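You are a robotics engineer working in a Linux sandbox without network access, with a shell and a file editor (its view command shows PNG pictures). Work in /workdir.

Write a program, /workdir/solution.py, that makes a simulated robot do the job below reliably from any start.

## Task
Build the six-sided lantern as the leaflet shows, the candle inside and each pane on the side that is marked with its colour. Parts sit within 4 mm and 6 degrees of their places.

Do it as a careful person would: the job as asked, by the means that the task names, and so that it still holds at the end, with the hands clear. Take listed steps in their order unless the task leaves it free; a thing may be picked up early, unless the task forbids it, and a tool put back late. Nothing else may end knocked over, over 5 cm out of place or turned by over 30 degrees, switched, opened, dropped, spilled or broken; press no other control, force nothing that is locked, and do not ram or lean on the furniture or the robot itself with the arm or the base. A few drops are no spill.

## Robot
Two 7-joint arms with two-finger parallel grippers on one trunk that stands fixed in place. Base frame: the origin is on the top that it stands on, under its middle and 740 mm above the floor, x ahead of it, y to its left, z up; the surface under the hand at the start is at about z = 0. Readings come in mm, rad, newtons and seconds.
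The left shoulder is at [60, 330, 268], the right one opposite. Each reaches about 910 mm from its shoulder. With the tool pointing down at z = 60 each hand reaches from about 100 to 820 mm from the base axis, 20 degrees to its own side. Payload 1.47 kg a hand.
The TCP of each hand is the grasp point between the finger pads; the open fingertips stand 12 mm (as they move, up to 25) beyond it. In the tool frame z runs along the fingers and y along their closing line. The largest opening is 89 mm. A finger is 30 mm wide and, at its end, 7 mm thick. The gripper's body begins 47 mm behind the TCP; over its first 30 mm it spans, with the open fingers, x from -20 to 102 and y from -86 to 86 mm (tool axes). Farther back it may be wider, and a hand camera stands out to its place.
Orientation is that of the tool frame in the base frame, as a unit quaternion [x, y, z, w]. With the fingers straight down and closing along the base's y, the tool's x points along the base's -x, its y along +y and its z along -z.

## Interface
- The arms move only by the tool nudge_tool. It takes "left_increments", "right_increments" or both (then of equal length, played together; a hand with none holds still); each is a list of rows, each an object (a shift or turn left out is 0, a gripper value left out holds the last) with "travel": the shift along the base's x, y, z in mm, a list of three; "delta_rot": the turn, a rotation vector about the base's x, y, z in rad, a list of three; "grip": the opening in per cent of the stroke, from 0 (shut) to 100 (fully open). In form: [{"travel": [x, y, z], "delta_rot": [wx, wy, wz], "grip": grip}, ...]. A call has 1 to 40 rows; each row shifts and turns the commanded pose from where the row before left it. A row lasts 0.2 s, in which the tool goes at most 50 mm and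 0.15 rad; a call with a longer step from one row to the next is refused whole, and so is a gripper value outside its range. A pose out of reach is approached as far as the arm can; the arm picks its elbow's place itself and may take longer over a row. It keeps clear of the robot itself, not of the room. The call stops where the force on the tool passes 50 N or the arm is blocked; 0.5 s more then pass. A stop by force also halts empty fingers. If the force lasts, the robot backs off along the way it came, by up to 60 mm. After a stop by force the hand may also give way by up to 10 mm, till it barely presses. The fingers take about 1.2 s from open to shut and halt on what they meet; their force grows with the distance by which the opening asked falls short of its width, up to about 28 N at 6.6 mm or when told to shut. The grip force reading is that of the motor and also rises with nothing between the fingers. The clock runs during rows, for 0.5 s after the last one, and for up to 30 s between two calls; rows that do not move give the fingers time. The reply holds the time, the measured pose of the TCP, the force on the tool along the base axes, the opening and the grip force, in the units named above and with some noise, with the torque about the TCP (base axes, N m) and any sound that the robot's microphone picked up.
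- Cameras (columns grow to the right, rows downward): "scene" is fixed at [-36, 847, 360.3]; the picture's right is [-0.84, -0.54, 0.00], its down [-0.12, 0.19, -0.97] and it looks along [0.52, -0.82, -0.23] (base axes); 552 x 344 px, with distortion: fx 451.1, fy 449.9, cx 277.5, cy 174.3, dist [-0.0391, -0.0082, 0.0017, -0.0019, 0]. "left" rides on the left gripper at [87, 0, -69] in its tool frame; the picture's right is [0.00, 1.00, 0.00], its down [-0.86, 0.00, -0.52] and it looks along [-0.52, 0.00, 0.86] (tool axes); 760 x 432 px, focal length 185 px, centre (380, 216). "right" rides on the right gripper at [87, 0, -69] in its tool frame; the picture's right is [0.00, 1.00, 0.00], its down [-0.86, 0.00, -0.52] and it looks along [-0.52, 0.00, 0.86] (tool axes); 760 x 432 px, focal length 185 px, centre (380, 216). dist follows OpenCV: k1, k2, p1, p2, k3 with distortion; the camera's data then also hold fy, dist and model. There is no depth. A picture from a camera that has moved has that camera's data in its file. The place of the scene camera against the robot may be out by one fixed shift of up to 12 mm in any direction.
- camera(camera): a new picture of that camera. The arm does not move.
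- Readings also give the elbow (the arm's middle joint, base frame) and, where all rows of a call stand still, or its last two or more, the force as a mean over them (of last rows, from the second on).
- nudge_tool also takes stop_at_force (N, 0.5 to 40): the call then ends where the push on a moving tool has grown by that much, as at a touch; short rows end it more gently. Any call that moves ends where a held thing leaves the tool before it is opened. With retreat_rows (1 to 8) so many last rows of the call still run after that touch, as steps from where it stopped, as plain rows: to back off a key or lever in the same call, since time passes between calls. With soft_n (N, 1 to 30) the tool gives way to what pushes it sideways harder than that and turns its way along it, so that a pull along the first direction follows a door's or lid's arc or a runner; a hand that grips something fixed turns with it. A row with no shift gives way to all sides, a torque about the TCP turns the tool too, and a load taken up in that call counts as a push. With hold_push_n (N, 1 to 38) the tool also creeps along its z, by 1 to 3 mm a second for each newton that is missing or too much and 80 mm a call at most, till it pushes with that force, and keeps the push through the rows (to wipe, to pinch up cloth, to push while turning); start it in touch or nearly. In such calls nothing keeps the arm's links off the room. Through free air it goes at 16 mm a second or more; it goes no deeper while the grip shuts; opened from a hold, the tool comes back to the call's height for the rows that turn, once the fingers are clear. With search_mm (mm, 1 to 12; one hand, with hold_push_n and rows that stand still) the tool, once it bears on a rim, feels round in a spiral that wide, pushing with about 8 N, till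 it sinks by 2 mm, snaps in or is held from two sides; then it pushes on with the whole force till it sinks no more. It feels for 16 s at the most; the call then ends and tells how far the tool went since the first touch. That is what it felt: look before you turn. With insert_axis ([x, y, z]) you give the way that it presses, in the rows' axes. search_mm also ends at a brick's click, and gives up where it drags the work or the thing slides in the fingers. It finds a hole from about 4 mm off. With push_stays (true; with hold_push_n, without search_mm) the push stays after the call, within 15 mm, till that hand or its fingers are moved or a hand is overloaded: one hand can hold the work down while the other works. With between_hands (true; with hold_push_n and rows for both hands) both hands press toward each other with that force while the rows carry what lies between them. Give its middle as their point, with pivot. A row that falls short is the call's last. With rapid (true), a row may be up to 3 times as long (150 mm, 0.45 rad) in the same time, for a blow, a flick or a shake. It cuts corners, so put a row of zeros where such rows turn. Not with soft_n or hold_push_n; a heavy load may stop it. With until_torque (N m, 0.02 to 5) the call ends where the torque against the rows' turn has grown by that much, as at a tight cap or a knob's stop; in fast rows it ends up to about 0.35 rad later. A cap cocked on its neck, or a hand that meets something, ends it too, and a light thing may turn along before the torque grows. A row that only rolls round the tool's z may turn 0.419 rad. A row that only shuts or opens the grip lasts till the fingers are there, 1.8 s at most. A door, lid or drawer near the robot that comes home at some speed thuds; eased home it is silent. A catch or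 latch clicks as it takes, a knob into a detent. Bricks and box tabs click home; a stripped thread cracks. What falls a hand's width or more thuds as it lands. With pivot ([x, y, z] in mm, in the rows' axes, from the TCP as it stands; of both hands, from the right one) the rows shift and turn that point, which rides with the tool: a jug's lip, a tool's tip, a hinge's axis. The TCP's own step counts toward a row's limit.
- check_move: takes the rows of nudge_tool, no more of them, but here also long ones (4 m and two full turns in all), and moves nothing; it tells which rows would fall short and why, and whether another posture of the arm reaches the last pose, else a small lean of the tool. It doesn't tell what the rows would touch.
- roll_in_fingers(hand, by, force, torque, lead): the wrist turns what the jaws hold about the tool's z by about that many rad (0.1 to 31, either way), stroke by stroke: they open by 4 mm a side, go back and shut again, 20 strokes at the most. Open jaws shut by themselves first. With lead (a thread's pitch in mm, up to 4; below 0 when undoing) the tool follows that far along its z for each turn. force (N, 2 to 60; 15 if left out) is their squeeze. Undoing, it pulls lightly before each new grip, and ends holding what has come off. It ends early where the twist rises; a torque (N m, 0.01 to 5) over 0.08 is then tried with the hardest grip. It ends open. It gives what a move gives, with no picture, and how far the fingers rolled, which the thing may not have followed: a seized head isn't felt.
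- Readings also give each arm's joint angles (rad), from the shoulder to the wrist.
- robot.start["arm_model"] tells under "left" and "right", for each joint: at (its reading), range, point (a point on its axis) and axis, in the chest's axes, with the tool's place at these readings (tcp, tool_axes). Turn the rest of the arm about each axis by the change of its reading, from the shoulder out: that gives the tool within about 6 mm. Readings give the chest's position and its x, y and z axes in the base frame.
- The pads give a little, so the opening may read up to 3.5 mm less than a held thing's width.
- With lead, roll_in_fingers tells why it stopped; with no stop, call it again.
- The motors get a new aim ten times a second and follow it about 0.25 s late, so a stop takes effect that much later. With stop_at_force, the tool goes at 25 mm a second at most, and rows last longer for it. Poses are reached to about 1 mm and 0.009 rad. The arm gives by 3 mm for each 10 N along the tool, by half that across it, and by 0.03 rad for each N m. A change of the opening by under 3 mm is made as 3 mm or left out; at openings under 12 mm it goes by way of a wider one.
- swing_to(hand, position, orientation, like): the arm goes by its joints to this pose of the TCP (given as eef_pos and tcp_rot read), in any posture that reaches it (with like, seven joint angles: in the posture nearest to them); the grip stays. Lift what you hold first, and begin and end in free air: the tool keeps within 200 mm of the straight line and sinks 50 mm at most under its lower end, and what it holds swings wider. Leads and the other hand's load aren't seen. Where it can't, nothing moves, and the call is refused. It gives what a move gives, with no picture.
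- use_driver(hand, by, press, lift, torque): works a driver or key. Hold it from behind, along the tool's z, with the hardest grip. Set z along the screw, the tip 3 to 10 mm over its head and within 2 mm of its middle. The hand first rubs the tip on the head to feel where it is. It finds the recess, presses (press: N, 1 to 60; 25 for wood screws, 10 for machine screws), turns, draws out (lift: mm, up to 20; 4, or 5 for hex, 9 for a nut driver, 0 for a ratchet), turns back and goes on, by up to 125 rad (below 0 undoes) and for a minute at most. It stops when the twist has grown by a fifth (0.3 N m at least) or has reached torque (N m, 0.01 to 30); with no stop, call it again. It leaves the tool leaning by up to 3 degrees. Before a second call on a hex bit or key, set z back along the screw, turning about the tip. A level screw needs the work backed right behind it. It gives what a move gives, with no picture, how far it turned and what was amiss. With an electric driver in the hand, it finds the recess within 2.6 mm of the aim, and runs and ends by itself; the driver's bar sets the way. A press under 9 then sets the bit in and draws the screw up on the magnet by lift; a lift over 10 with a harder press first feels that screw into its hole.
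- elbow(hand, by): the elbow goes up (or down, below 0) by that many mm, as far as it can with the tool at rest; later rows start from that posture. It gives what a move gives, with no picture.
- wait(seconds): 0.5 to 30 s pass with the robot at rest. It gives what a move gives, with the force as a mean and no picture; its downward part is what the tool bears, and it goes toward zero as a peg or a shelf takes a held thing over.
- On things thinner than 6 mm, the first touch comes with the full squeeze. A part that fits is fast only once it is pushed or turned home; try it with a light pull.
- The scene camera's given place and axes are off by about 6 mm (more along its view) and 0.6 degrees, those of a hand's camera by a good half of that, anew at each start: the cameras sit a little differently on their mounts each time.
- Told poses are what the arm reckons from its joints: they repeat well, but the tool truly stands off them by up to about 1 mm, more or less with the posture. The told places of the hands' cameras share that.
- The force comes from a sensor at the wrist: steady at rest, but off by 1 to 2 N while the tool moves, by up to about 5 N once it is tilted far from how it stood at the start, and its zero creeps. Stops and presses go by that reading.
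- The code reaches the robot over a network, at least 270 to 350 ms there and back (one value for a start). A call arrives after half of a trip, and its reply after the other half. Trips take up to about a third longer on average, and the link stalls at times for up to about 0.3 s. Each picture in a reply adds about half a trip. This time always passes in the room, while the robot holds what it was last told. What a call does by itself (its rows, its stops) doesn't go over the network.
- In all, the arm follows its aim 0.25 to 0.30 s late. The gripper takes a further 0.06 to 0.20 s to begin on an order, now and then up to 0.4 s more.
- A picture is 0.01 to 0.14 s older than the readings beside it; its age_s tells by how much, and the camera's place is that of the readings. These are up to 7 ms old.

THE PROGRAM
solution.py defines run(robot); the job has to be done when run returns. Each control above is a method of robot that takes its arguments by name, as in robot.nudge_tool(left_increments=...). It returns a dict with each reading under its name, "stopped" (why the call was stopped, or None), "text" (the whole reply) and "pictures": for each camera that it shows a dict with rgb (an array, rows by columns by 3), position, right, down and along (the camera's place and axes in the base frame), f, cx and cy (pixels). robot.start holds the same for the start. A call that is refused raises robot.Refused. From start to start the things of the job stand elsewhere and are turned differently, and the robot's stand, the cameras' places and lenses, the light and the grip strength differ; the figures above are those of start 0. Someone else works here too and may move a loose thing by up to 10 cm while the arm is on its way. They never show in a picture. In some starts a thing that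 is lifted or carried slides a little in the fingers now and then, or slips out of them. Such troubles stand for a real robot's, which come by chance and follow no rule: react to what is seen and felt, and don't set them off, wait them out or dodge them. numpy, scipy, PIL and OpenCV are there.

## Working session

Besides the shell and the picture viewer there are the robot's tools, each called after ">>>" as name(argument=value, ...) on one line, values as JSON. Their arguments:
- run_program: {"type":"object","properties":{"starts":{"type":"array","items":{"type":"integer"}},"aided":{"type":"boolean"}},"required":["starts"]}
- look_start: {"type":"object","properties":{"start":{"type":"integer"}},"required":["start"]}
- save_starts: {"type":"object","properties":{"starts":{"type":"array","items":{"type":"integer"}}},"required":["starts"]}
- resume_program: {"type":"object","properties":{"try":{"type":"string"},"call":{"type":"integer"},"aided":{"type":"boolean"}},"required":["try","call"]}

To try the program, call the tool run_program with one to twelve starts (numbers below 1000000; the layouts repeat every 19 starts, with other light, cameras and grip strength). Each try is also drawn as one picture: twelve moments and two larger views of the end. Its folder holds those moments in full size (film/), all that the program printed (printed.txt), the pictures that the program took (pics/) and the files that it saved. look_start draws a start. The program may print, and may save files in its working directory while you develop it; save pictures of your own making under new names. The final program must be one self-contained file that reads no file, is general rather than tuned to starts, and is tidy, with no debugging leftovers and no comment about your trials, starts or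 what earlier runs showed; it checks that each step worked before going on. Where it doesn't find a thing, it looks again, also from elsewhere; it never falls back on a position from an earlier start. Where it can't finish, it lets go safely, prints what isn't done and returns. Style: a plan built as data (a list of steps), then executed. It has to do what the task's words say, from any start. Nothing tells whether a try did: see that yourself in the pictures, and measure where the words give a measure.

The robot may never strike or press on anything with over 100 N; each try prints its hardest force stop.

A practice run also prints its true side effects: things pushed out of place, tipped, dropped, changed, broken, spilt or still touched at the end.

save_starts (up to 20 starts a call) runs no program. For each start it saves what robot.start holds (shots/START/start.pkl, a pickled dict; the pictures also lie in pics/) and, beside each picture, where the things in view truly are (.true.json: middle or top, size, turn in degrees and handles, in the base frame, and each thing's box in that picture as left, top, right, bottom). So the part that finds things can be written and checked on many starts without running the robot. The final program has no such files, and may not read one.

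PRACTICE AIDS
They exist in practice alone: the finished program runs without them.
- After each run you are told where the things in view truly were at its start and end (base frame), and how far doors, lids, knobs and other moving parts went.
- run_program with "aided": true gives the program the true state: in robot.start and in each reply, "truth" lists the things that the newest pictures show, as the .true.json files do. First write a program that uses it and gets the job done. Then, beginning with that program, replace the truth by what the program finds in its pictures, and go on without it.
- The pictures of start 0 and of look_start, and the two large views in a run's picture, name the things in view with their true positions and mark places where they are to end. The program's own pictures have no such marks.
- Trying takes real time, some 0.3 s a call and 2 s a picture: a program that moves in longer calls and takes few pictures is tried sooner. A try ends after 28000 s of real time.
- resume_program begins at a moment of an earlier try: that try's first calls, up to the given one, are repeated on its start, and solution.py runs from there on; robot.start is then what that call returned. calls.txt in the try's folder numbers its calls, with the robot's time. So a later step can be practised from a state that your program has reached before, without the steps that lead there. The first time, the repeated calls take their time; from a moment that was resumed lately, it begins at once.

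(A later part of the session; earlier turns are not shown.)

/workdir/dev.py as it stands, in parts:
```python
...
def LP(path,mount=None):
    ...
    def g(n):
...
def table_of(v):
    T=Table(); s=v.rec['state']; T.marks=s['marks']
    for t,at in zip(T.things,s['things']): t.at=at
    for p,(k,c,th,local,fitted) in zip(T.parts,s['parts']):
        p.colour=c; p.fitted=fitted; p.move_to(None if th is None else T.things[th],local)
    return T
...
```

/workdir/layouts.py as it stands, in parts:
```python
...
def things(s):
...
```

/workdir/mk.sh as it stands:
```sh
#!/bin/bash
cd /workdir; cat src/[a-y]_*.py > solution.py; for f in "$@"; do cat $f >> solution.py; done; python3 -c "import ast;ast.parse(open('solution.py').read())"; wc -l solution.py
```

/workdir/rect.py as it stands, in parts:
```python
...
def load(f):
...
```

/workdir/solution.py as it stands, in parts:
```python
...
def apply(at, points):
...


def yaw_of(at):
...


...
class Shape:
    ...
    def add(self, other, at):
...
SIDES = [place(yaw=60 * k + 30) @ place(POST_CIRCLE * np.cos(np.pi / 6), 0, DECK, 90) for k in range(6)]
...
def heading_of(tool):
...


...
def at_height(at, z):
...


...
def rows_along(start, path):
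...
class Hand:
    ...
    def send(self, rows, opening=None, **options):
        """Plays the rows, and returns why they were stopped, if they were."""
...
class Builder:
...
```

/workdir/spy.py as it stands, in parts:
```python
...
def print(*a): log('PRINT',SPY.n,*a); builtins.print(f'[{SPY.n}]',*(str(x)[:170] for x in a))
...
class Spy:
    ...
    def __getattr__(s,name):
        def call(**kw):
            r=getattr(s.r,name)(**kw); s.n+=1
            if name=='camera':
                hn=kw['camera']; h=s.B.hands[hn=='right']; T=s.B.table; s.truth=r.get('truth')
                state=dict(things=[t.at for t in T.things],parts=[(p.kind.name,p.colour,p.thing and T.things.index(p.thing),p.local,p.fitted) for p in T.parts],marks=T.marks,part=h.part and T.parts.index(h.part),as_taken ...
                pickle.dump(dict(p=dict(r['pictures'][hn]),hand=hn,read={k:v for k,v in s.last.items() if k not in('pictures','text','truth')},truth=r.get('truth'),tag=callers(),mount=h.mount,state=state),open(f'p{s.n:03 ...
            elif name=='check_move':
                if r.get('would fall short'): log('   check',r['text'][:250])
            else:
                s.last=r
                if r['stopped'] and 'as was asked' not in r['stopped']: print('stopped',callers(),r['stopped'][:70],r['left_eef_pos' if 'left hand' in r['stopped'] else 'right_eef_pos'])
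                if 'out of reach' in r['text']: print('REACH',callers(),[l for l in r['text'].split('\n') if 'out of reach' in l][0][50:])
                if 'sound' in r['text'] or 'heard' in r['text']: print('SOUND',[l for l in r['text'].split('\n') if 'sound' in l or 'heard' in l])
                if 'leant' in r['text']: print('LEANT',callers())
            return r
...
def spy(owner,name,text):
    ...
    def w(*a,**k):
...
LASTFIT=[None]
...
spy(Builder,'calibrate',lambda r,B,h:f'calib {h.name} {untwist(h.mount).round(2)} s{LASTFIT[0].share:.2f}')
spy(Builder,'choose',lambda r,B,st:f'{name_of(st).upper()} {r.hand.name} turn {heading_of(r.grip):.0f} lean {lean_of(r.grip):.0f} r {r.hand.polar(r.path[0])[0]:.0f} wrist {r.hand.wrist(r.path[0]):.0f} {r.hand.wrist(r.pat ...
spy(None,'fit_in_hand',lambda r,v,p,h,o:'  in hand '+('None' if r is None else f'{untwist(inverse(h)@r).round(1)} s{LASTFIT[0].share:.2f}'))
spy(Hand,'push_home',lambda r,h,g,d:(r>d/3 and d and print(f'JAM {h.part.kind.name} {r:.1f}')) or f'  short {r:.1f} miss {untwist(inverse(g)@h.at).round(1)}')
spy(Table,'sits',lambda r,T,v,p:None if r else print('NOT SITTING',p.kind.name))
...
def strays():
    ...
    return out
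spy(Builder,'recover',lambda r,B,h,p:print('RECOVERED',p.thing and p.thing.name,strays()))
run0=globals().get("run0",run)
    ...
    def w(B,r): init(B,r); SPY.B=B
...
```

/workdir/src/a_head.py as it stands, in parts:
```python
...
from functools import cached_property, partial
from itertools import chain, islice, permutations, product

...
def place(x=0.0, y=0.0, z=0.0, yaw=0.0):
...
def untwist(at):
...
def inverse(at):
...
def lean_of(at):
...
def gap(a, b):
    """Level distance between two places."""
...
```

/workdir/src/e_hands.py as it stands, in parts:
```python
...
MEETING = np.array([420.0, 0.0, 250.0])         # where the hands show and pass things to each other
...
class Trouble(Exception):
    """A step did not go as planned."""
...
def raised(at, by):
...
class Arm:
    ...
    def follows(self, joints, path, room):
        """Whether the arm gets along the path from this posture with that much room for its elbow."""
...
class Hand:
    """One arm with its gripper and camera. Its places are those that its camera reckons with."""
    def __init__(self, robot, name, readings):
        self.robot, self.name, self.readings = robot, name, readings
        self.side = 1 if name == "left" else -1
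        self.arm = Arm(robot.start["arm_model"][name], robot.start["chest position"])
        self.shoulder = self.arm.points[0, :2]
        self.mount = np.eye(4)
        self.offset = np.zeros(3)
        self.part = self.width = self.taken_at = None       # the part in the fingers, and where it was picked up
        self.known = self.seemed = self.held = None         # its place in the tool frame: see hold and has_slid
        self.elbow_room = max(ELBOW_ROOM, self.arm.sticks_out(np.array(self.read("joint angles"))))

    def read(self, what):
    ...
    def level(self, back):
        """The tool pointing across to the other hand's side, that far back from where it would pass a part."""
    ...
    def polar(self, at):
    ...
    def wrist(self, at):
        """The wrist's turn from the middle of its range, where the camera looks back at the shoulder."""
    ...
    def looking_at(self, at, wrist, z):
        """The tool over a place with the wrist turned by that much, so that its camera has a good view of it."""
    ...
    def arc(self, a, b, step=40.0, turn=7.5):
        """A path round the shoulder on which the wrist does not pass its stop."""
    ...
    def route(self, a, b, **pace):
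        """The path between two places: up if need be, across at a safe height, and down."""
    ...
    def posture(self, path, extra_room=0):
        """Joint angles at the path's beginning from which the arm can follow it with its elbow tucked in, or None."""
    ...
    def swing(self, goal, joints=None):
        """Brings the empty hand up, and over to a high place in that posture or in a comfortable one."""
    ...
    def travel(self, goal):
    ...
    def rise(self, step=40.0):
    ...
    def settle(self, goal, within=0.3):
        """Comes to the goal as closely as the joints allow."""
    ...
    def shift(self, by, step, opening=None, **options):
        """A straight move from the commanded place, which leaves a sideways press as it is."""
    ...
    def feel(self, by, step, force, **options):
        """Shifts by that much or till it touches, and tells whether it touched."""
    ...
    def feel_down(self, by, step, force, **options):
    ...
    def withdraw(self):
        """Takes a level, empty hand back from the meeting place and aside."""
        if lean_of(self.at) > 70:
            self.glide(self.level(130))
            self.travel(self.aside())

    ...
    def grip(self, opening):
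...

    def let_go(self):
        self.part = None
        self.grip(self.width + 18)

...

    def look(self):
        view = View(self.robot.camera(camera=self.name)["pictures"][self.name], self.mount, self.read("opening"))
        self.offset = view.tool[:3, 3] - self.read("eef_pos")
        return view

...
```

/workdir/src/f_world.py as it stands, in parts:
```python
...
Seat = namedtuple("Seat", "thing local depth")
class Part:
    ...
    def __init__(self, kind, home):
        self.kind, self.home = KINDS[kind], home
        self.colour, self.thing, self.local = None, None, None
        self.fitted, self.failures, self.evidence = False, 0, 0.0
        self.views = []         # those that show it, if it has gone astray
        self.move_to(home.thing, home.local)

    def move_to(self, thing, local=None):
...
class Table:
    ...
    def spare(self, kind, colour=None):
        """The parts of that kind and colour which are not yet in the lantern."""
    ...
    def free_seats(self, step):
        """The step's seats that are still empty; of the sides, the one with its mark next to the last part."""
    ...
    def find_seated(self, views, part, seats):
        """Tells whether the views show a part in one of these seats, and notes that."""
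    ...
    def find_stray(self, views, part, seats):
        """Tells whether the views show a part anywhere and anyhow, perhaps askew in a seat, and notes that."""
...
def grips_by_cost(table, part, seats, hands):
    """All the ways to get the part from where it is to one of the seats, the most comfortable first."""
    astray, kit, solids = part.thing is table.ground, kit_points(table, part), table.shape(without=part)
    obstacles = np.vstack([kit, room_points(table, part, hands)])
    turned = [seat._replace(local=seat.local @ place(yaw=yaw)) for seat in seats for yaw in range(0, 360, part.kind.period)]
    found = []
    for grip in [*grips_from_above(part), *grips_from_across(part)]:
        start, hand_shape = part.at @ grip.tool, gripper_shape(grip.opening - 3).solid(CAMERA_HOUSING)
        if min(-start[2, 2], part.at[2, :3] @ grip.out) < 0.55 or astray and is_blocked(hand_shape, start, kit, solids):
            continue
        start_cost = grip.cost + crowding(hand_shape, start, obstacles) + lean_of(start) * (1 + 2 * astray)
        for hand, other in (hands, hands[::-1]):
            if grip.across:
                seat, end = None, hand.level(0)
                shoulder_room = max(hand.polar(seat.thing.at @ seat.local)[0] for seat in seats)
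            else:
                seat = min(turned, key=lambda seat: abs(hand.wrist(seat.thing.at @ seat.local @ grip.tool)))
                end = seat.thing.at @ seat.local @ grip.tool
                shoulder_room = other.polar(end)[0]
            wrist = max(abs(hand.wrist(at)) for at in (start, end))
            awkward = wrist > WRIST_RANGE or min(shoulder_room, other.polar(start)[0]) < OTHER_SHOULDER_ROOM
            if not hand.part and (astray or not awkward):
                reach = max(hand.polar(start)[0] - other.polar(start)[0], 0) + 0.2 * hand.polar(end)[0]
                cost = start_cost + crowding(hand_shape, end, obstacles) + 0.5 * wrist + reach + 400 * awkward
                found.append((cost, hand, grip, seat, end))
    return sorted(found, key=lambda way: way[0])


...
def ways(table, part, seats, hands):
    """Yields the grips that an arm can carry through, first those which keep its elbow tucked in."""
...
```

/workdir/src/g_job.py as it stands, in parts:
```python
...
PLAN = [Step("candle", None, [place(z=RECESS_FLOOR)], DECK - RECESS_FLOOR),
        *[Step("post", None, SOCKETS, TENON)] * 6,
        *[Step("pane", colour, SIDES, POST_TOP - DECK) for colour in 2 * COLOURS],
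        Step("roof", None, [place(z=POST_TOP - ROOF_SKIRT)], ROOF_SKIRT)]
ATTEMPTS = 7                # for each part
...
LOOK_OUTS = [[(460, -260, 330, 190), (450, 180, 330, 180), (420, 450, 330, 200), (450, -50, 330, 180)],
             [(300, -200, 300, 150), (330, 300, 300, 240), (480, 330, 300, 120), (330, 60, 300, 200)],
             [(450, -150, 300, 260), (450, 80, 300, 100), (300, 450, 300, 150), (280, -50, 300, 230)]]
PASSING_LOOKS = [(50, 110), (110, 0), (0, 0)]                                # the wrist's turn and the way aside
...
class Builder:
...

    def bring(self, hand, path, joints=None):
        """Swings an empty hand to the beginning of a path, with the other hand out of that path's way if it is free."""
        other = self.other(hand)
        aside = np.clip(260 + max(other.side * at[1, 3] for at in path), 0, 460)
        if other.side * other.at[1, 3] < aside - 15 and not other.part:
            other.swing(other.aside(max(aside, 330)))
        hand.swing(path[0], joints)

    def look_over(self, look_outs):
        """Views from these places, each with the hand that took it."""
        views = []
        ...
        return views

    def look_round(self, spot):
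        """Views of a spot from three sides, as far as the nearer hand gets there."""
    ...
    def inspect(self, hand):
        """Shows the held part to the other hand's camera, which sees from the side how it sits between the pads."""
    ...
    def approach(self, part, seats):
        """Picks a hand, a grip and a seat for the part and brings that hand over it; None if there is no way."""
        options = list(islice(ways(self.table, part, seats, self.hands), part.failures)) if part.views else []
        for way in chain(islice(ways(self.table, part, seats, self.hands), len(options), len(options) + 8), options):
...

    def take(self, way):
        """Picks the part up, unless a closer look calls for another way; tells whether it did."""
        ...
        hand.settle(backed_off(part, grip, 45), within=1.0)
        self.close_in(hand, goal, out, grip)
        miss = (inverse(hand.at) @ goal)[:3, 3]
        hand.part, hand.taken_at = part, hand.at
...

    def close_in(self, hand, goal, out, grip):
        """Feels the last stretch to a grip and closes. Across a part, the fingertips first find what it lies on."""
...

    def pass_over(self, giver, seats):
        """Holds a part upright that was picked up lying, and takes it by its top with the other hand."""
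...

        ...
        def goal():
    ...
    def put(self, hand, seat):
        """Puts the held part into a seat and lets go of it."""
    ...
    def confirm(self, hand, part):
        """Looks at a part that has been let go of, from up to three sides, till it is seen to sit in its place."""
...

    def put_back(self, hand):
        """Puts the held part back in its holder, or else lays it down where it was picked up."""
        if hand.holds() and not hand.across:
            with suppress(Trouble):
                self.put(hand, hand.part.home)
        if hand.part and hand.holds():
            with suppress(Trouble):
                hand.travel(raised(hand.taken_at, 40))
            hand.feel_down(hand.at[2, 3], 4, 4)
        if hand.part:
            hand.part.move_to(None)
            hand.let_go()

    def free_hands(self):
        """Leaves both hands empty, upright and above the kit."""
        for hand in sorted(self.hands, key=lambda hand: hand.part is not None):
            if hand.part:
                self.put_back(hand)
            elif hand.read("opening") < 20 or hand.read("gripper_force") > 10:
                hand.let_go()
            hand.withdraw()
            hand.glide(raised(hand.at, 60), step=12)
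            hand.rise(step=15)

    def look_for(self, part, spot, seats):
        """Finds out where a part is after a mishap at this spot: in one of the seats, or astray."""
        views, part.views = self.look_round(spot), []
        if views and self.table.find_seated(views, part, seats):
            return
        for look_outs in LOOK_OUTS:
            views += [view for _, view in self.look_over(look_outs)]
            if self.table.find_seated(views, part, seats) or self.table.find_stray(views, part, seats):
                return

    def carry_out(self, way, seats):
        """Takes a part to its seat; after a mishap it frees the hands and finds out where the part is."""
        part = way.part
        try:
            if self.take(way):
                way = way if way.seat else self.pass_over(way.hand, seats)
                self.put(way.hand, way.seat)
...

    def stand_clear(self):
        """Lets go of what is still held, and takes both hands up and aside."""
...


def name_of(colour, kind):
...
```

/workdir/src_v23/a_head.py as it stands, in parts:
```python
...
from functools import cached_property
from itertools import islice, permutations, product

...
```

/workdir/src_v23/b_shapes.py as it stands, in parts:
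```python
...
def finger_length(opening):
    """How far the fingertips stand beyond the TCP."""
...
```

```bash
cd /workdir && python3 - <<'E'
def sub(path, old, new, count=1):
    s=open(path).read(); assert s.count(old)>=1, (path, old[:60]); open(path,'w').write(s.replace(old,new,count))
def cut(path, a, b, new):
    s=open(path).read(); i=s.index(a); j=s.index(b,i) if b else len(s); open(path,'w').write(s[:i]+new+s[j:])
p='src/e_hands.py'
sub(p,'''        self.part = self.width = self.taken_at = None       # the part in the fingers, and where it was picked up
''','''        self.part = self.grasp = self.taken_at = None       # the part in the fingers, how and where it was picked up
''')
cut(p,'    def let_go(','    def look(','''    def close_on(self, goal, out, grasp):
        """Feels its way in to a grip and closes, or else backs out. Across a part it first finds what that lies on."""
        growth, self.grasp = finger_length(grasp.width) - finger_length(grasp.opening), grasp
        touched = self.feel(goal[:3, 3] - self.at[:3, 3] - (growth + 3) * grasp.across * out, 5 - 2 * grasp.across, 5)
        if not touched or grasp.across and (self.at[:3, 3] - goal[:3, 3]) @ out < 4:
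            if grasp.across:
                self.shift(growth * out, 3)
            else:
                self.settle(goal)
            self.grip(0)
            if self.holds():
                return True
            self.grip(grasp.opening)
        self.shift(60 * out, 10)
        return False

    def holds(self):
        return abs(self.read("opening") - self.grasp.width) < min(4, self.grasp.width / 2)

    def let_go(self):
        self.part.left_at, self.part = self.at, None
        self.grip(self.grasp.opening)

''')
sub(p,'"""Takes a level, empty hand back from the meeting place and aside."""','"""Takes a level hand back from the meeting place and aside."""')
p='src/f_world.py'
sub(p,'''        self.views = []         # those that show it, if it has gone astray
''','''        self.left_at, self.missed_at = None, []         # where a hand last had it, and where grips on it failed
        self.views = []                                 # those that show it, if it has gone astray
''')
sub(p,'''        for hand, other in (hands, hands[::-1]):
            if grip.across:''','''        start_cost += 150 * sum(abs(untwist(inverse(start) @ at)).max() < 8 for at in part.missed_at)
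        for hand, other in (hands, hands[::-1]):
            if grip.across:''')
p='src/g_job.py'
cut(p,'    def bring(','    def look_over(','''    def make_room(self, hand, path):
        """Takes the other hand out of the way of this one's path, unless it is holding a part out."""
        other = self.other(hand)
        aside = np.clip(260 + max(other.side * at[1, 3] for at in path), 0, 460)
        if other.side * other.at[1, 3] < aside - 15 and not other.part:
            other.swing(other.aside(max(aside, 330)))

    def bring(self, hand, path, joints=None):
        """Swings an empty hand to the beginning of a path."""
        self.make_room(hand, path)
        hand.swing(path[0], joints)

''')
cut(p,'        options = list(islice','            try:','''        for way in islice(ways(self.table, part, seats, self.hands), 8):
''')
sub(p,'''        self.close_in(hand, goal, out, grip)
''','''        if not hand.close_on(goal, out, grip):
            part.missed_at.append(goal)
            raise Trouble("the fingers did not get hold of it")
''')
cut(p,'    def close_in(','    def pass_over(','')
cut(p,'    def put_back(','    def stand_clear(','''    def put_back(self, hand):
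        """Puts the held part back in its holder, or else lays it down where it was picked up."""
        part = hand.part
        if not hand.grasp.across:
            with suppress(Trouble):
                self.make_room(hand, [part.home.thing.at])
                self.put(hand, part.home)
        if hand.part and hand.holds():
            with suppress(Trouble):
                self.make_room(hand, [hand.taken_at])
                hand.travel(raised(hand.taken_at, 40))
            hand.feel_down(hand.at[2, 3], 4, 4)
        if hand.part:
            hand.let_go()

    def free_hands(self):
        """Leaves both hands empty, upright and above the kit."""
        for hand in self.hands:
            if hand.part:
                hand.part.move_to(None)
                if not hand.holds():
                    hand.let_go()
            hand.withdraw()
        for hand in sorted(self.hands, key=lambda hand: hand.part is not None):
            if hand.part:
                self.put_back(hand)
            hand.rise(step=15)

    def look_for(self, part, seat=None):
        """Finds out where a part is after a mishap: back in its holder, in the seat that it was bound for, or astray."""
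        spot = part.at if part.thing else part.left_at
        seats = [part.home] + ([seat] if seat and gap(spot, seat.thing.at @ seat.local) < 40 else [])
        views = self.look_round(spot)
        if views and self.table.find_seated(views, part, seats):
            return
        for look_outs in LOOK_OUTS:
            views += [view for _, view in self.look_over(look_outs)]
            if self.table.find_seated(views, part, seats) or self.table.find_stray(views, part, seats):
                return
        part.left_at = spot

    def carry_out(self, way, seats):
        """Takes a part to its seat; after a mishap it frees the hands and finds out where the part is."""
        part = way.part
        try:
            if self.take(way):
                way = way if way.seat else self.pass_over(way.hand, seats)
                self.put(way.hand, way.seat)
                self.confirm(way.hand, part)
        except Trouble as trouble:
            print(f"{name_of(part.colour, part.kind.name)}: {trouble}")
            self.free_hands()
            self.look_for(part, way.seat)

    def advance(self, steps):
        """Works at these steps till one is done, and returns it. They go in order, but a part gone astray is first."""
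        table = self.table

        def urgency(part):
            if not part.thing:
                return 2,
            nearness = min(hand.polar(part.at)[0] for hand in self.hands)
            return part.thing is not table.ground, steps.index(step_of[part]), part.failures, nearness

        step_of = {part: step for step in steps[::-1] for part in table.spare(step.kind, step.colour)}
        while True:
            for part in sorted((part for part in step_of if part.failures < ATTEMPTS), key=urgency):
                seats = table.free_seats(step_of[part])
                if not part.thing:
                    self.look_for(part)
                    break
                way = self.approach(part, seats)
                if way:
                    self.carry_out(way, seats)
                    break
            else:
                raise Trouble(f"no {steps[0].kind} can be got into its place")
            if part.fitted:
                return step_of[part]
            part.failures += 1

''')
sub('src/a_head.py','import chain, islice','import islice')
E
cat > t31.py <<'E'
exec(open('dev.py').read())
import time
class R: start=pickle.load(open('shots/0/start.pkl','rb'))
rd=dict(R.start); H=Hand(R,'left',rd),Hand(R,'right',rd)
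print(H[0].arm.limits)
for h in H:
    p=[h.aside()]+h.route(h.aside(),h.level(130))+[h.level(0)]
    print(h.name,[h.posture(p,r) for r in (0,60,300)])
    spot=H[h is H[0]].level(0)
    for z in (170,190,210):
        looks=[place(y=h.side*a)@h.looking_at(spot,w,MEETING[2]+z) for w,a in PASSING_LOOKS]
        path=looks[:1]+h.arc(*looks[:2])+h.arc(*looks[1:])
        j=h.posture(looks[:1]); print(z,j,j is not None and h.arm.follows(j,path,500))
for f,i,at,err in pickle.load(open('strays.pkl','rb')):
    if err>8: continue
    v=LP(f); T=table_of(v); part=T.parts[i]; part.move_to(T.ground,at); T.marks=T.marks
    st=[s for s in PLAN if s.kind==part.kind.name and s.colour==part.colour][0]
    seats=[Seat(T.plinth,a,st.depth) for a in st.seats][:1]
    t0=time.time(); G=grips_by_cost(T,part,seats,H); w=next(ways(T,part,seats,H),None)
    print(f[9:],part.kind.name,at[:3,3].round(),'lean %.0f'%lean_of(at),len(G),G and round(G[0][0]),w and (w.hand.name,w.grip.across,round(w.grip.cost),'wrist %.0f'%w.hand.wrist(w.path[0]),'lean %.0f'%lean_of(w.path[0]),[round(g[0]) for g in G if g[2] is w.grip or np.allclose(g[2].tool,w.grip.tool) and g[1] is w.hand]),'%.1fs'%(time.time()-t0))
E
python3 t31.py
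```

```text
[[-3.05  3.05]
 [-2.02  2.06]
 [-3.05  3.05]
 [-0.05  3.16]
 [-3.05  3.05]
 [-1.66  3.11]
 [-3.05  3.05]]
left [array([-0.8 , -0.48,  0.63,  2.11,  0.28,  1.44, -0.27]), array([-0.42, -0.4 ,  0.34,  2.11,  0.13,  1.41, -0.13]), array([-0.  , -0.37, -0.  ,  2.12, -0.  ,  1.4 , -0.  ])]
170 [ 0.4  -0.25  0.    1.75 -0.    1.64 -1.16] True
190 [ 0.4  -0.23  0.    1.67 -0.    1.7  -1.16] True
210 [ 0.4  -0.2   0.    1.58 -0.    1.76 -1.16] True
right [array([-0.8 , -0.48,  0.63,  2.11,  0.28,  1.44, -0.27]), array([-0.42, -0.4 ,  0.34,  2.11,  0.13,  1.41, -0.13]), array([ 0.  , -0.37, -0.  ,  2.12, -0.  ,  1.4 ,  0.  ])]
170 [ 0.4  -0.25 -0.    1.75 -0.    1.64 -1.16] True
190 [ 0.4  -0.23 -0.    1.67 -0.    1.7  -1.16] True
210 [ 0.4  -0.2  -0.    1.58 -0.    1.76 -1.16] True
start0/p047.pkl post [223. 255.  32.] lean 88 0 [] None 0.2s
start0/p081.pkl pane [ 348. -325.   26.] lean 90 16 437 ('right', True, 300, 'wrist 65', 'lean 0', [437]) 0.1s
start0/p114.pkl pane [335.  89.  13.] lean 89 0 [] None 0.1s
start0/p148.pkl pane [ 325. -215.    2.] lean 89 2 665 ('right', True, 330, 'wrist 57', 'lean 1', [665]) 0.1s
start0/p178.pkl post [336. 222.   8.] lean 90 4 427 ('left', True, 300, 'wrist -45', 'lean 0', [427]) 0.2s
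start0/p212.pkl candle [215.  -3.  17.] lean 85 2 449 ('left', True, 300, 'wrist -58', 'lean 5', [449]) 0.2s
start0/p247.pkl roof [492. 133.  15.] lean 11 288 132 ('left', False, 0, 'wrist 7', 'lean 11', [132]) 0.8s
start1/p048.pkl post [ 52. 266.   9.] lean 90 10 639 ('right', True, 300, 'wrist 136', 'lean 0', [1525]) 0.3s
start1/p077.pkl pane [310.  40.  23.] lean 89 16 726 ('right', True, 330, 'wrist 93', 'lean 1', [777]) 0.2s
start1/p110.pkl pane [307.  -2.   9.] lean 86 0 [] None 0.1s
start1/p143.pkl pane [295. -92.  -0.] lean 89 2 758 ('right', True, 330, 'wrist 0', 'lean 1', [758]) 0.1s
start3/p046.pkl post [307. -31.  11.] lean 88 16 493 ('right', True, 320, 'wrist -126', 'lean 2', [493]) 0.2s
start3/p076.pkl pane [ 342. -198.   49.] lean 89 8 641 ('right', True, 300, 'wrist 37', 'lean 1', [641]) 0.1s
start3/p107.pkl pane [294. -33.  17.] lean 88 16 488 ('right', True, 330, 'wrist -87', 'lean 4', [488]) 0.1s
start3/p139.pkl pane [ 438. -149.    1.] lean 74 16 478 ('right', True, 300, 'wrist 53', 'lean 17', [478]) 0.1s
start3/p174.pkl post [250. 183.  12.] lean 90 2 905 ('left', True, 300, 'wrist -8', 'lean 15', [905]) 0.2s
start3/p234.pkl roof [469. 295.   2.] lean 1 288 108 ('left', False, 0, 'wrist -5', 'lean 1', [108]) 0.7s
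start4/p051.pkl post [287. 323.  28.] lean 88 0 [] None 0.2s
start4/p082.pkl pane [261. -28.  23.] lean 90 16 675 ('right', True, 300, 'wrist -11', 'lean 0', [675]) 0.1s
start4/p113.pkl pane [ 214. -172.   25.] lean 87 0 [] None 0.1s
start4/p142.pkl pane [159.  12.   2.] lean 90 16 444 ('right', True, 300, 'wrist 62', 'lean 3', [444]) 0.1s
start4/p172.pkl post [345. 150.  11.] lean 90 22 456 ('left', True, 330, 'wrist -13', 'lean 0', [456]) 0.2s
start4/p239.pkl roof [481. 219.  -2.] lean 6 284 117 ('left', False, 0, 'wrist 28', 'lean 6', [117]) 0.8s
start6/p050.pkl post [255.   9.   7.] lean 89 10 452 ('left', True, 300, 'wrist 90', 'lean 1', [452]) 0.2s
start6/p082.pkl pane [ 328. -192.   -1.] lean 70 0 [] None 0.1s
start6/p115.pkl pane [ 304. -185.    3.] lean 80 0 [] None 0.1s
start6/p144.pkl pane [ 264. -199.   22.] lean 89 0 [] None 0.1s
start6/p179.pkl post [441. 125.  12.] lean 89 24 443 ('left', True, 300, 'wrist -77', 'lean 1', [443]) 0.2s
start7/p050.pkl post [325.  -8.   9.] lean 90 0 [] None 0.2s
start7/p082.pkl pane [ 408. -409.    4.] lean 90 0 [] None 0.1s
start7/p113.pkl pane [ 395. -169.   23.] lean 88 14 625 ('right', True, 330, 'wrist 47', 'lean 2', [625]) 0.1s
start7/p143.pkl pane [ 362. -205.   31.] lean 89 8 625 ('left', True, 330, 'wrist -58', 'lean 1', [625]) 0.1s
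start7/p178.pkl post [265. 119.  26.] lean 82 10 804 ('left', True, 300, 'wrist -21', 'lean 17', [804]) 0.2s
start7/p241.pkl roof [490. 145.  -0.] lean 1 288 114 ('left', False, 0, 'wrist 3', 'lean 1', [114]) 0.8s
start8/p062.pkl post [299. 189.  27.] lean 89 0 [] None 0.2s
start8/p096.pkl pane [298. -59.  23.] lean 5 24 390 ('right', False, 0, 'wrist 30', 'lean 5', [390]) 0.2s
start8/p142.pkl pane [424.  45.   8.] lean 81 0 [] None 0.1s
start8/p172.pkl post [286. 326.   6.] lean 90 10 430 ('left', True, 300, 'wrist -52', 'lean 0', [430]) 0.2s
start8/p205.pkl candle [270.  26.  27.] lean 88 2 718 ('left', True, 300, 'wrist 32', 'lean 30', [718]) 0.2s
start8/p236.pkl roof [420. 428.  -1.] lean 1 286 77 ('left', False, 0, 'wrist 5', 'lean 1', [77]) 0.8s
start9/p053.pkl post [271. 284.  30.] lean 80 26 455 ('left', True, 300, 'wrist -8', 'lean 10', [455]) 0.2s
start9/p087.pkl pane [ 335. -243.   22.] lean 30 0 [] None 0.1s
start9/p118.pkl pane [ 370. -140.   25.] lean 30 20 587 ('right', False, 0, 'wrist 64', 'lean 30', [587]) 0.1s
start9/p149.pkl pane [ 362. -206.   24.] lean 89 10 672 ('right', True, 330, 'wrist -102', 'lean 2', [672]) 0.1s
start9/p184.pkl post [212. 180.  35.] lean 77 8 665 ('left', True, 300, 'wrist -8', 'lean 20', [773]) 0.4s
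start9/p254.pkl roof [448. 128.  17.] lean 12 288 129 ('left', False, 0, 'wrist -15', 'lean 12', [129]) 0.7s
```

```bash
cd /workdir && python3 - <<'E'
s=open('spy.py').read()
s=s.replace("p.thing and T.things.index(p.thing)","p.thing and (T.things+[T.ground]).index(p.thing)").replace("as_taken=h.as_taken","as_taken=h.known")
i=s.index("spy(Builder,'choose'"); j=s.index("spy(None,'fit_in_hand'")
s=s[:i]+'''spy(Builder,'approach',lambda r,B,p,seats:(r or print('NO WAY',p.kind.name,p.colour)) and f'{name_of(p.colour,p.kind.name).upper()} {r.hand.name} turn {heading_of(r.grip.tool):.0f} lean {lean_of(r.grip.tool):.0f} r {r.hand.polar(r.path[0])[0]:.0f} wrist {r.hand.wrist(r.path[0]):.0f} {r.hand.wrist(r.path[-1]):.0f} cost {r.grip.cost}')
MID=dict(post=62,pane=54,candle=34,roof=51); KEY=dict(post='post',pane='pane',candle='votive',roof='roof')
def versus(part,at):
    c=apply(at,[0,0,MID[part.kind.name]]); T=[t for t in SPY.truth or [] if t['name'].endswith(KEY[part.kind.name])]
    if not T: return f'{c.round()} lean {lean_of(at):.0f} yaw {yaw_of(at):.0f}'
    t=min(T,key=lambda t:np.linalg.norm(c-t['centre']))
    return f"{c.round()} err {(c-t['centre']).round(1)} lean {lean_of(at):.1f}/{t['tilt']} yaw {yaw_of(at):.0f}/{t['yaw']:.0f}"
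spy(None,'fit_from_two_sides',lambda r,V,p,h:print('TWO SIDES',p.kind.name,'s%.2f'%LASTFIT[0].share,None if r is None else f'{untwist(inverse(h)@r).round(1)} {versus(p,V[0].tool@r)}'))
spy(Table,'track_stray',lambda r,T,v,p:f'  stray {r} s{LASTFIT[0].share:.2f} n{LASTFIT[0].count} {versus(p,p.at)}')
spy(Hand,'close_on',lambda r,h,g,o,gr:f'  close {r} opening {h.read("opening")} miss {untwist(inverse(g)@h.at).round(1)} force {h.read("ft_force")}')
'''+s[j:]
s=s.replace("""(r>d/3 and d and print(f'JAM {h.part.kind.name} {r:.1f}')) or f'  short {r:.1f} miss""","""((r is None or r>np.clip(d/3,4,7)) and print(f'JAM {h.part.kind.name} {r and round(r,1)}')) or f'  short {r and round(r,1)} miss""")
s=s.replace("spy(Builder,'recover',lambda r,B,h,p:print('RECOVERED',p.thing and p.thing.name,strays()))","spy(Builder,'look_for',lambda r,B,p,*a:print('FOUND',p.thing and (p.thing.name,versus(p,p.at)),'' if p.thing else strays()))")
open('spy.py','w').write(s)
s=open('dev.py').read()
s=s.replace("T.things[th]","(T.things+[T.ground])[th]")
open('dev.py','w').write(s)
E
cat > inject.py <<'E'

# ======== development faults
DROPS={2:'any',8:'any',11:'any'}; LOOKS={0,1,7,13}
put0=Builder.put; DONE=set()
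def put(B,hand,seat):
    n=sum(p.fitted for p in B.table.parts)
    if n not in DONE and seat.thing is B.table.plinth:
        DONE.add(n); rng=np.random.default_rng(int(abs(B.table.plinth.at[0,3])*1000)+n)
        if n in LOOKS: B.inspect(hand)
        if n in DROPS:
            end=at_height(seat.thing.at@seat.local@inverse(hand.held),280)
            path=hand.arc(hand.at,end,25); k=max(0,int(rng.uniform(0,0.8)*len(path))-2)
            rows=rows_along(hand.at,path)
            hand.send(rows[:k]+[dict(r,grip=min(100,(hand.grasp.width+14)/0.89)) for r in rows[k:k+4]])
            hand.grip(hand.grasp.opening)
            raise Trouble('INJECTED DROP')
    return put0(B,hand,seat)
Builder.put=put
E
./mk.sh inject.py spy.py; python3 -c "
exec(open('solution.py').read())"; python3 -m pyflakes solution.py 2>/dev/null | head
```

```text
1800 solution.py
```

>>> run_program(starts=[0,4,7], aided=true)

```text
start 0: the program ran to its end; ended at 1707 s after 875 calls; force stops 0; side effects: pressed on wallx+ with the arm or base; picture: runs/024_start0/film.png
truly, at the start (base frame, mm): lantern plinth middle [448.0, 64.0, 11.0], turned -6.0 degrees; lantern post middle [193.0, 278.0, 70.0], turned -59.0 degrees; lantern post middle [222.0, 231.0, 70.0], turned -59.0 degrees; lantern post middle [250.0, 184.0, 70.0], turned -59.0 degrees; lantern post middle [245.0, 309.0, 70.0], turned -59.0 degrees; lantern post middle [273.0, 262.0, 70.0], turned -59.0 degrees; lantern post middle [302.0, 215.0, 70.0], turned -59.0 degrees; orange pane middle [415.0, -73.0, 62.0], turned -103.0 degrees; green pane middle [469.0, -86.0, 62.0], turned -103.0 degrees; blue pane middle [396.0, -155.0, 62.0], turned -103.0 degrees; orange pane middle [503.0, -181.0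, 62.0], turned -103.0 degrees; green pane middle [518.0, -98.0, 62.0], turned -103.0 degrees; blue pane middle [449.0, -168.0, 62.0], turned -103.0 degrees; flameless votive middle [222.0, 70.0, 34.0], turned -107.0 degrees; lantern roof middle [539.0, 352.0, 51.0], turned 161.0 degrees; post holder middle [247.0, 247.0, 11.0], turned -59.0 degrees
truly, at the end (base frame, mm): lantern plinth middle [448.0, 64.0, 11.0], turned -6.0 degrees; lantern post middle [483.0, 113.0, 70.0], turned 55.0 degrees; lantern post middle [424.0, 119.0, 70.0], turned 114.0 degrees; lantern post middle [473.0, 10.0, 70.0], turned -67.0 degrees; lantern post middle [508.0, 59.0, 70.0], turned -4.0 degrees; lantern post middle [414.0, 15.0, 70.0], turned -126.0 degrees; lantern post middle [389.0, 70.0, 70.0], turned 175.0 degrees; green pane middle [444.0, 13.0, 76.0], turned -6.0 degrees; blue pane middle [406.0, 95.0, 76.0], turned -125.0 degrees; green pane middle [453.0, 116.0, 76.0], turned 174.0 degrees; blue pane middle [491.0, 34.0, 76.0], turned -126.0 degrees; lantern roof middle [448.0, 64.0, 173.0], turned 115.0 degrees; post holder middle [247.0, 247.0, 11.0], turned -59.0 degrees; pane holder middle [469.0, -132.0, 12.0], turned -101.0 degrees
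pped in row 15 (left hand): the held thing left the tool; the comma [360.8, 95.2, 279.6]
[320] SOUND ['heard: thud']
[320] post: the left arm did not get there (stopped in row 15 (left hand): the held thing left the tool; the commanded pose is now the measured one)
[327] NOT SITTING post
[327] NOT SITTING post
[335] NOT SITTING post
[335] NOT SITTING post
[335] FOUND ('table', '[275.  41.  10.] err [-1.4  0.1  1.2] lean 89.0/90 yaw 134/136') 
[357] TWO SIDES post s0.84 [ 2.5  2.3 -1.   0.1  0.3 -0. ] [419. -59. 255.] err [ 0.3 -1.7 -1.2] lean 0.3/1 yaw -123/-91
[461] TWO SIDES pane s0.96 [-0.4 -0.1 -0.4  0.  -0.4  0.3] [420. -54. 274.] err [-0.2 -1.5 -0.2] lean 0.1/0 yaw 0/180
[492] SOUND ['heard: thud']
[493] green pane: INJECTED DROP
[500] NOT SITTING pane
[508] NOT SITTING pane
[508] FOUND ('table', '[ 427. -127.   27.] err [ 0.2 -1.9  1.4] lean 89.2/90 yaw 159/-21') 
[508] NO WAY pane green
[537] NO WAY pane green
[584] stopped grip<close_on<take<advance stopped in row 1 (left hand): the held thing left the tool; the comman [438.1, -96.0, 52.8]
[586] green pane: the fingers did not get hold of it
[594] NOT SITTING pane
[602] NOT SITTING pane
[602] FOUND ('table', '[ 425. -128.   27.] err [-0.2 -1.6  0.7] lean 89.9/90 yaw 153/-27') 
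[632] TWO SIDES pane s0.74 [-0.5  0.6  5.1 -0.4  0.5  0.3] [419. -63. 296.] err [-0.6 -1.4  4.9] lean 0.9/2 yaw -180/1
[656] TWO SIDES pane s0.95 [ 0.  -0.  -1.1 -0.1  0.3  0. ] [420. -55. 273.] err [-0.4 -1.8 -1.8] lean 0.5/0 yaw 180/0
[665] TWO SIDES pane s0.90 [ 0.4  0.   0.2 -0.  -0.2  0. ] [420. -56. 273.] err [-0.3 -1.6 -0.9] lean 0.6/1 yaw -180/0
[678] JAM pane 33.1
[702] SOUND ['heard: thud']
[703] blue pane: INJECTED DROP
[711] NOT SITTING pane
[711] NOT SITTING pane
[720] NOT SITTING pane
[720] NOT SITTING pane
[720] FOUND ('table', '[459. -45.  24.] err [-0.6 -0.4 -1.8] lean 88.3/91 yaw -118/-117') 
[742] TWO SIDES pane s0.62 [   0.8    1.5  108.2 -179.8   -1.     0.9] [419.  61. 293.] err [-0.6  0.3 -0.2] lean 0.5/1 yaw 179/-179
[822] stopped follow<travel<inspect<put<advance stopped in row 14 (right hand): the arm was blocked (forearm on someth [446.2, -189.3, 298.7]
[822] LEANT follow<travel<inspect<put<advance
[822] roof: the right arm did not get there (stopped in row 14 (right hand): the arm was blocked (forearm on something outside); the commanded pose is now the measured one)
[842] FOUND ('roof', '[539. 352.  51.] err [-0.7 -0.6 -0. ] lean 0.0/0 yaw 41/161') 
[875] The lantern is built.
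time 1706.9 cpu 83

start 4: the program ran to its end; ended at 1265 s after 647 calls; force stops 0; side effects: hex pane3 is still touched; pressed on wallx+ with the arm or base; picture: runs/024_start4/film.png
truly, at the start (base frame, mm): lantern plinth middle [349.0, 17.0, 11.0], turned 174.0 degrees; lantern post middle [285.0, 320.0, 70.0], turned -90.0 degrees; lantern post middle [285.0, 265.0, 70.0], turned -90.0 degrees; lantern post middle [285.0, 210.0, 70.0], turned -90.0 degrees; lantern post middle [345.0, 320.0, 70.0], turned -90.0 degrees; lantern post middle [345.0, 265.0, 70.0], turned -90.0 degrees; lantern post middle [345.0, 210.0, 70.0], turned -90.0 degrees; orange pane middle [221.0, -142.0, 62.0], turned -101.0 degrees; green pane middle [275.0, -153.0, 62.0], turned -101.0 degrees; blue pane middle [205.0, -224.0, 62.0], turned -101.0 degrees; orange pane middle [313.0, -246.0, 62.0], turned -101.0 degrees; green pane middle [326.0, -163.0, 62.0], turned -101.0 degrees; blue pane middle [259.0, -235.0, 62.0], turned -101.0 degrees; flameless votive middle [202.0, 139.0, 34.0], turned -78.0 degrees; lantern roof middle [450.0, 224.0, 51.0], turned -92.0 degrees; post holder middle [315.0, 265.0, 11.0], turned -90.0 degrees
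truly, at the end (base frame, mm): lantern plinth middle [349.0, 17.0, 11.0], turned 174.0 degrees; lantern post middle [409.0, 11.0, 70.0], turned -6.0 degrees; lantern post middle [314.0, -32.0, 70.0], turned -126.0 degrees; lantern post middle [289.0, 23.0, 70.0], turned 174.0 degrees; lantern post middle [385.0, 66.0, 70.0], turned 55.0 degrees; lantern post middle [325.0, 72.0, 70.0], turned 114.0 degrees; lantern post middle [374.0, -38.0, 70.0], turned -64.0 degrees; orange pane middle [397.0, 38.0, 76.0], turned -66.0 degrees; green pane middle [336.0, -31.0, 76.0], turned -148.0 degrees; blue pane middle [307.0, 48.0, 76.0], turned -126.0 degrees; orange pane middle [423.0, 329.0, 295.0], turned 0.0 degrees; green pane middle [355.0, 68.0, 76.0], turned 174.0 degrees; blue pane middle [391.0, -13.0, 76.0], turned -127.0 degrees; flameless votive middle [349.0, 17.0, 42.0], turned -60.0 degrees; lantern roof middle [450.0, 224.0, 51.0], turned -92.0 degrees; post holder middle [315.0, 265.0, 11.0], turned -90.0 degrees
 post: the right arm did not get there (stopped in row 14 (right hand): the arm was blocked (forearm on something outside); the commanded pose is now the measured one)
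[130] FOUND ('post holder', '[286. 320.  70.] err [0.6 0.8 0. ] lean 0.0/0 yaw -90/-90') 
[175] SOUND ['heard: thud']
[176] post: INJECTED DROP
[183] NOT SITTING post
[183] NOT SITTING post
[191] NOT SITTING post
[191] NOT SITTING post
[191] FOUND ('table', '[239.  69.  11.] err [-0.6 -1.   1.9] lean 85.6/90 yaw -63/118') 
[214] TWO SIDES post s0.83 [-0.1 -0.4  0.2 -1.4  0.5  0. ] [421. -56. 257.] err [0.6 1.1 0. ] lean 1.6/1 yaw 15/-91
[268] stopped follow<travel<inspect<watch<offer<put stopped in row 14 (right hand): the arm was blocked (forearm on someth [445.9, -190.6, 297.9]
[268] LEANT follow<travel<inspect<watch<offer<put
[268] post: the right arm did not get there (stopped in row 14 (right hand): the arm was blocked (forearm on something outside); the commanded pose is now the measured one)
[273] stopped follow<travel<inspect<watch<offer<put stopped in row 14 (right hand): the arm was blocked (forearm on someth [446.3, -190.9, 298.9]
[273] LEANT follow<travel<inspect<watch<offer<put
[283] FOUND ('post holder', '[346. 320.  70.] err [ 0.8 -0.1  0. ] lean 0.0/0 yaw -89/-88') 
[425] TWO SIDES pane s0.96 [ 0.9  0.1  1.2  0.1  0.1 -0.2] [420. -55. 275.] err [1.1 2.  1. ] lean 0.1/0 yaw -0/180
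[458] SOUND ['heard: thud']
[459] green pane: INJECTED DROP
[467] NOT SITTING pane
[475] NOT SITTING pane
[475] FOUND ('table', '[347. -32.  77.] err [10.9 -0.6  1.5] lean 7.6/0 yaw -151/-148') 
[475] NO WAY pane green
[501] NO WAY pane green
[527] NO WAY pane green
[549] TWO SIDES pane s0.96 [ -0.5   0.  -16.6   0.1   1.1  -0. ] [420. -55. 257.] err [0.3 1.1 0.5] lean 0.9/1 yaw 0/-180
[558] TWO SIDES pane s0.94 [-0.4 -0.   0.4  0.   0.1  0.1] [421. -54. 258.] err [0.3 1.6 1.3] lean 0.3/0 yaw 0/-180
[572] NO WAY pane green
[592] SOUND ['heard: thud']
[593] orange pane: INJECTED DROP
[600] NOT SITTING pane
[608] NOT SITTING pane
[608] FOUND ('table', '[ 288. -141.   24.] err [-0.1  1.8 -1.7] lean 89.3/90 yaw 2/-177') 
[608] NO WAY pane green
[629] TWO SIDES pane s0.75 [-0.4  1.9 -0.2  0.5  0.3  0.5] [420.  60. 291.] err [ 1.2 -0.4 -0.2] lean 0.7/179 yaw -179/0
[642] orange pane: the right arm cannot get there with this grip
[643] Stopped: the right arm cannot get there with this grip.
[644] the right arm cannot get there with this grip
[647] Not done: green pane, orange pane, roof.
time 1265.3 cpu 52

start 7: the program ran to its end; ended at 1468 s after 771 calls; force stops 0; side effects: none; picture: runs/024_start7/film.png
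truly, at the start (base frame, mm): lantern plinth middle [416.0, -73.0, 11.0], turned 37.0 degrees; lantern post middle [302.0, 247.0, 70.0], turned -107.0 degrees; lantern post middle [286.0, 195.0, 70.0], turned -107.0 degrees; lantern post middle [270.0, 142.0, 70.0], turned -107.0 degrees; lantern post middle [359.0, 230.0, 70.0], turned -107.0 degrees; lantern post middle [343.0, 177.0, 70.0], turned -107.0 degrees; lantern post middle [327.0, 125.0, 70.0], turned -107.0 degrees; orange pane middle [321.0, -291.0, 62.0], turned -62.0 degrees; green pane middle [370.0, -265.0, 62.0], turned -62.0 degrees; blue pane middle [361.0, -365.0, 62.0], turned -62.0 degrees; orange pane middle [458.0, -312.0, 62.0], turned -62.0 degrees; green pane middle [415.0, -240.0, 62.0], turned -62.0 degrees; blue pane middle [410.0, -338.0, 62.0], turned -62.0 degrees; flameless votive middle [249.0, 34.0, 34.0], turned 75.0 degrees; lantern roof middle [508.0, 258.0, 51.0], turned 140.0 degrees; post holder middle [315.0, 186.0, 11.0], turned -107.0 degrees
truly, at the end (base frame, mm): lantern plinth middle [416.0, -73.0, 11.0], turned 37.0 degrees; lantern post middle [423.0, -133.0, 70.0], turned -83.0 degrees; lantern post middle [463.0, -37.0, 70.0], turned 37.0 degrees; lantern post middle [368.0, -110.0, 70.0], turned -143.0 degrees; lantern post middle [360.0, -50.0, 70.0], turned 157.0 degrees; lantern post middle [408.0, -14.0, 70.0], turned 97.0 degrees; lantern post middle [471.0, -97.0, 70.0], turned -23.0 degrees; orange pane middle [436.0, -25.0, 76.0], turned -23.0 degrees; green pane middle [371.0, -262.0, 65.0], turned -57.0 degrees; blue pane middle [467.0, -67.0, 76.0], turned 97.0 degrees; orange pane middle [396.0, -121.0, 76.0], turned -23.0 degrees; green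 pane middle [395.0, -246.0, 62.0], turned -57.0 degrees; blue pane middle [364.0, -79.0, 76.0], turned 97.0 degrees; flameless votive middle [415.0, -74.0, 42.0], turned 69.0 degrees; lantern roof middle [508.0, 258.0, 51.0], turned 140.0 degrees; pane holder middle [369.0, -314.0, 12.0], turned -57.0 degrees
een pane: INJECTED DROP
[394] NOT SITTING pane
[402] NOT SITTING pane
[402] FOUND ('table', '[ 393. -249.   70.] err [-0.7  2.3  4.9] lean 37.0/35 yaw -62/-62') 
[411] green pane: the fingers did not get hold of it
[418] NOT SITTING pane
[426] NOT SITTING pane
[426] FOUND ('table', '[ 393. -249.   76.] err [2.4 4.  9. ] lean 33.4/31 yaw -61/-61') 
[435] green pane: the fingers did not get hold of it
[442] NOT SITTING pane
[450] NOT SITTING pane
[450] FOUND ('table', '[ 389. -251.   76.] err [0.9 3.6 7.6] lean 28.4/27 yaw -62/-61') 
[459] green pane: the fingers did not get hold of it
[466] NOT SITTING pane
[474] NOT SITTING pane
[474] FOUND ('table', '[ 386. -253.   77.] err [1.8 3.1 9.4] lean 27.2/26 yaw 119/-61') 
[483] green pane: the fingers did not get hold of it
[490] NOT SITTING pane
[498] NOT SITTING pane
[498] FOUND ('table', '[ 380. -256.   77.] err [1.7 3.9 8.6] lean 27.5/26 yaw -60/-60') 
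[507] green pane: the fingers did not get hold of it
[514] NOT SITTING pane
[522] NOT SITTING pane
[522] FOUND ('table', '[ 374. -259.   79.] err [ 1.7  4.2 10.8] lean 28.7/27 yaw -59/-58') 
[531] green pane: the fingers did not get hold of it
[538] NOT SITTING pane
[546] NOT SITTING pane
[546] FOUND ('table', '[ 368. -261.   80.] err [ 3.3  4.9 11.7] lean 29.6/27 yaw 124/-57') 
[555] green pane: the fingers did not get hold of it
[562] NOT SITTING pane
[570] FOUND ('pane holder', '[ 390. -247.   62.] err [-5.9  0.2 -0. ] lean 0.0/5 yaw 123/-57') 
[579] green pane: the fingers did not get hold of it
[586] NOT SITTING pane
[594] FOUND ('pane holder', '[ 390. -247.   62.] err [-5.8  0.2 -0. ] lean 0.0/5 yaw 123/-57') 
[603] green pane: the fingers did not get hold of it
[610] FOUND ('pane holder', '[ 390. -247.   62.] err [-5.9  0.4  0. ] lean 0.0/5 yaw 123/-57') 
[619] green pane: the fingers did not get hold of it
[626] FOUND ('pane holder', '[ 390. -247.   62.] err [-4.7 -0.7 -0. ] lean 0.0/5 yaw 123/-57') 
[635] green pane: the fingers did not get hold of it
[642] FOUND ('pane holder', '[ 390. -247.   62.] err [-4.8 -0.6 -0. ] lean 0.0/5 yaw 123/-57') 
[651] green pane: the fingers did not get hold of it
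[658] FOUND ('pane holder', '[ 390. -247.   62.] err [-4.6 -0.6 -0. ] lean 0.0/5 yaw 123/-57') 
[667] green pane: the fingers did not get hold of it
[674] FOUND ('pane holder', '[ 390. -247.   62.] err [-4.6 -0.6 -0. ] lean 0.0/5 yaw 123/-57') 
[768] Stopped: no pane can be got into its place.
[771] Not done: green pane, green pane, roof.
time 1468.3 cpu 85
```

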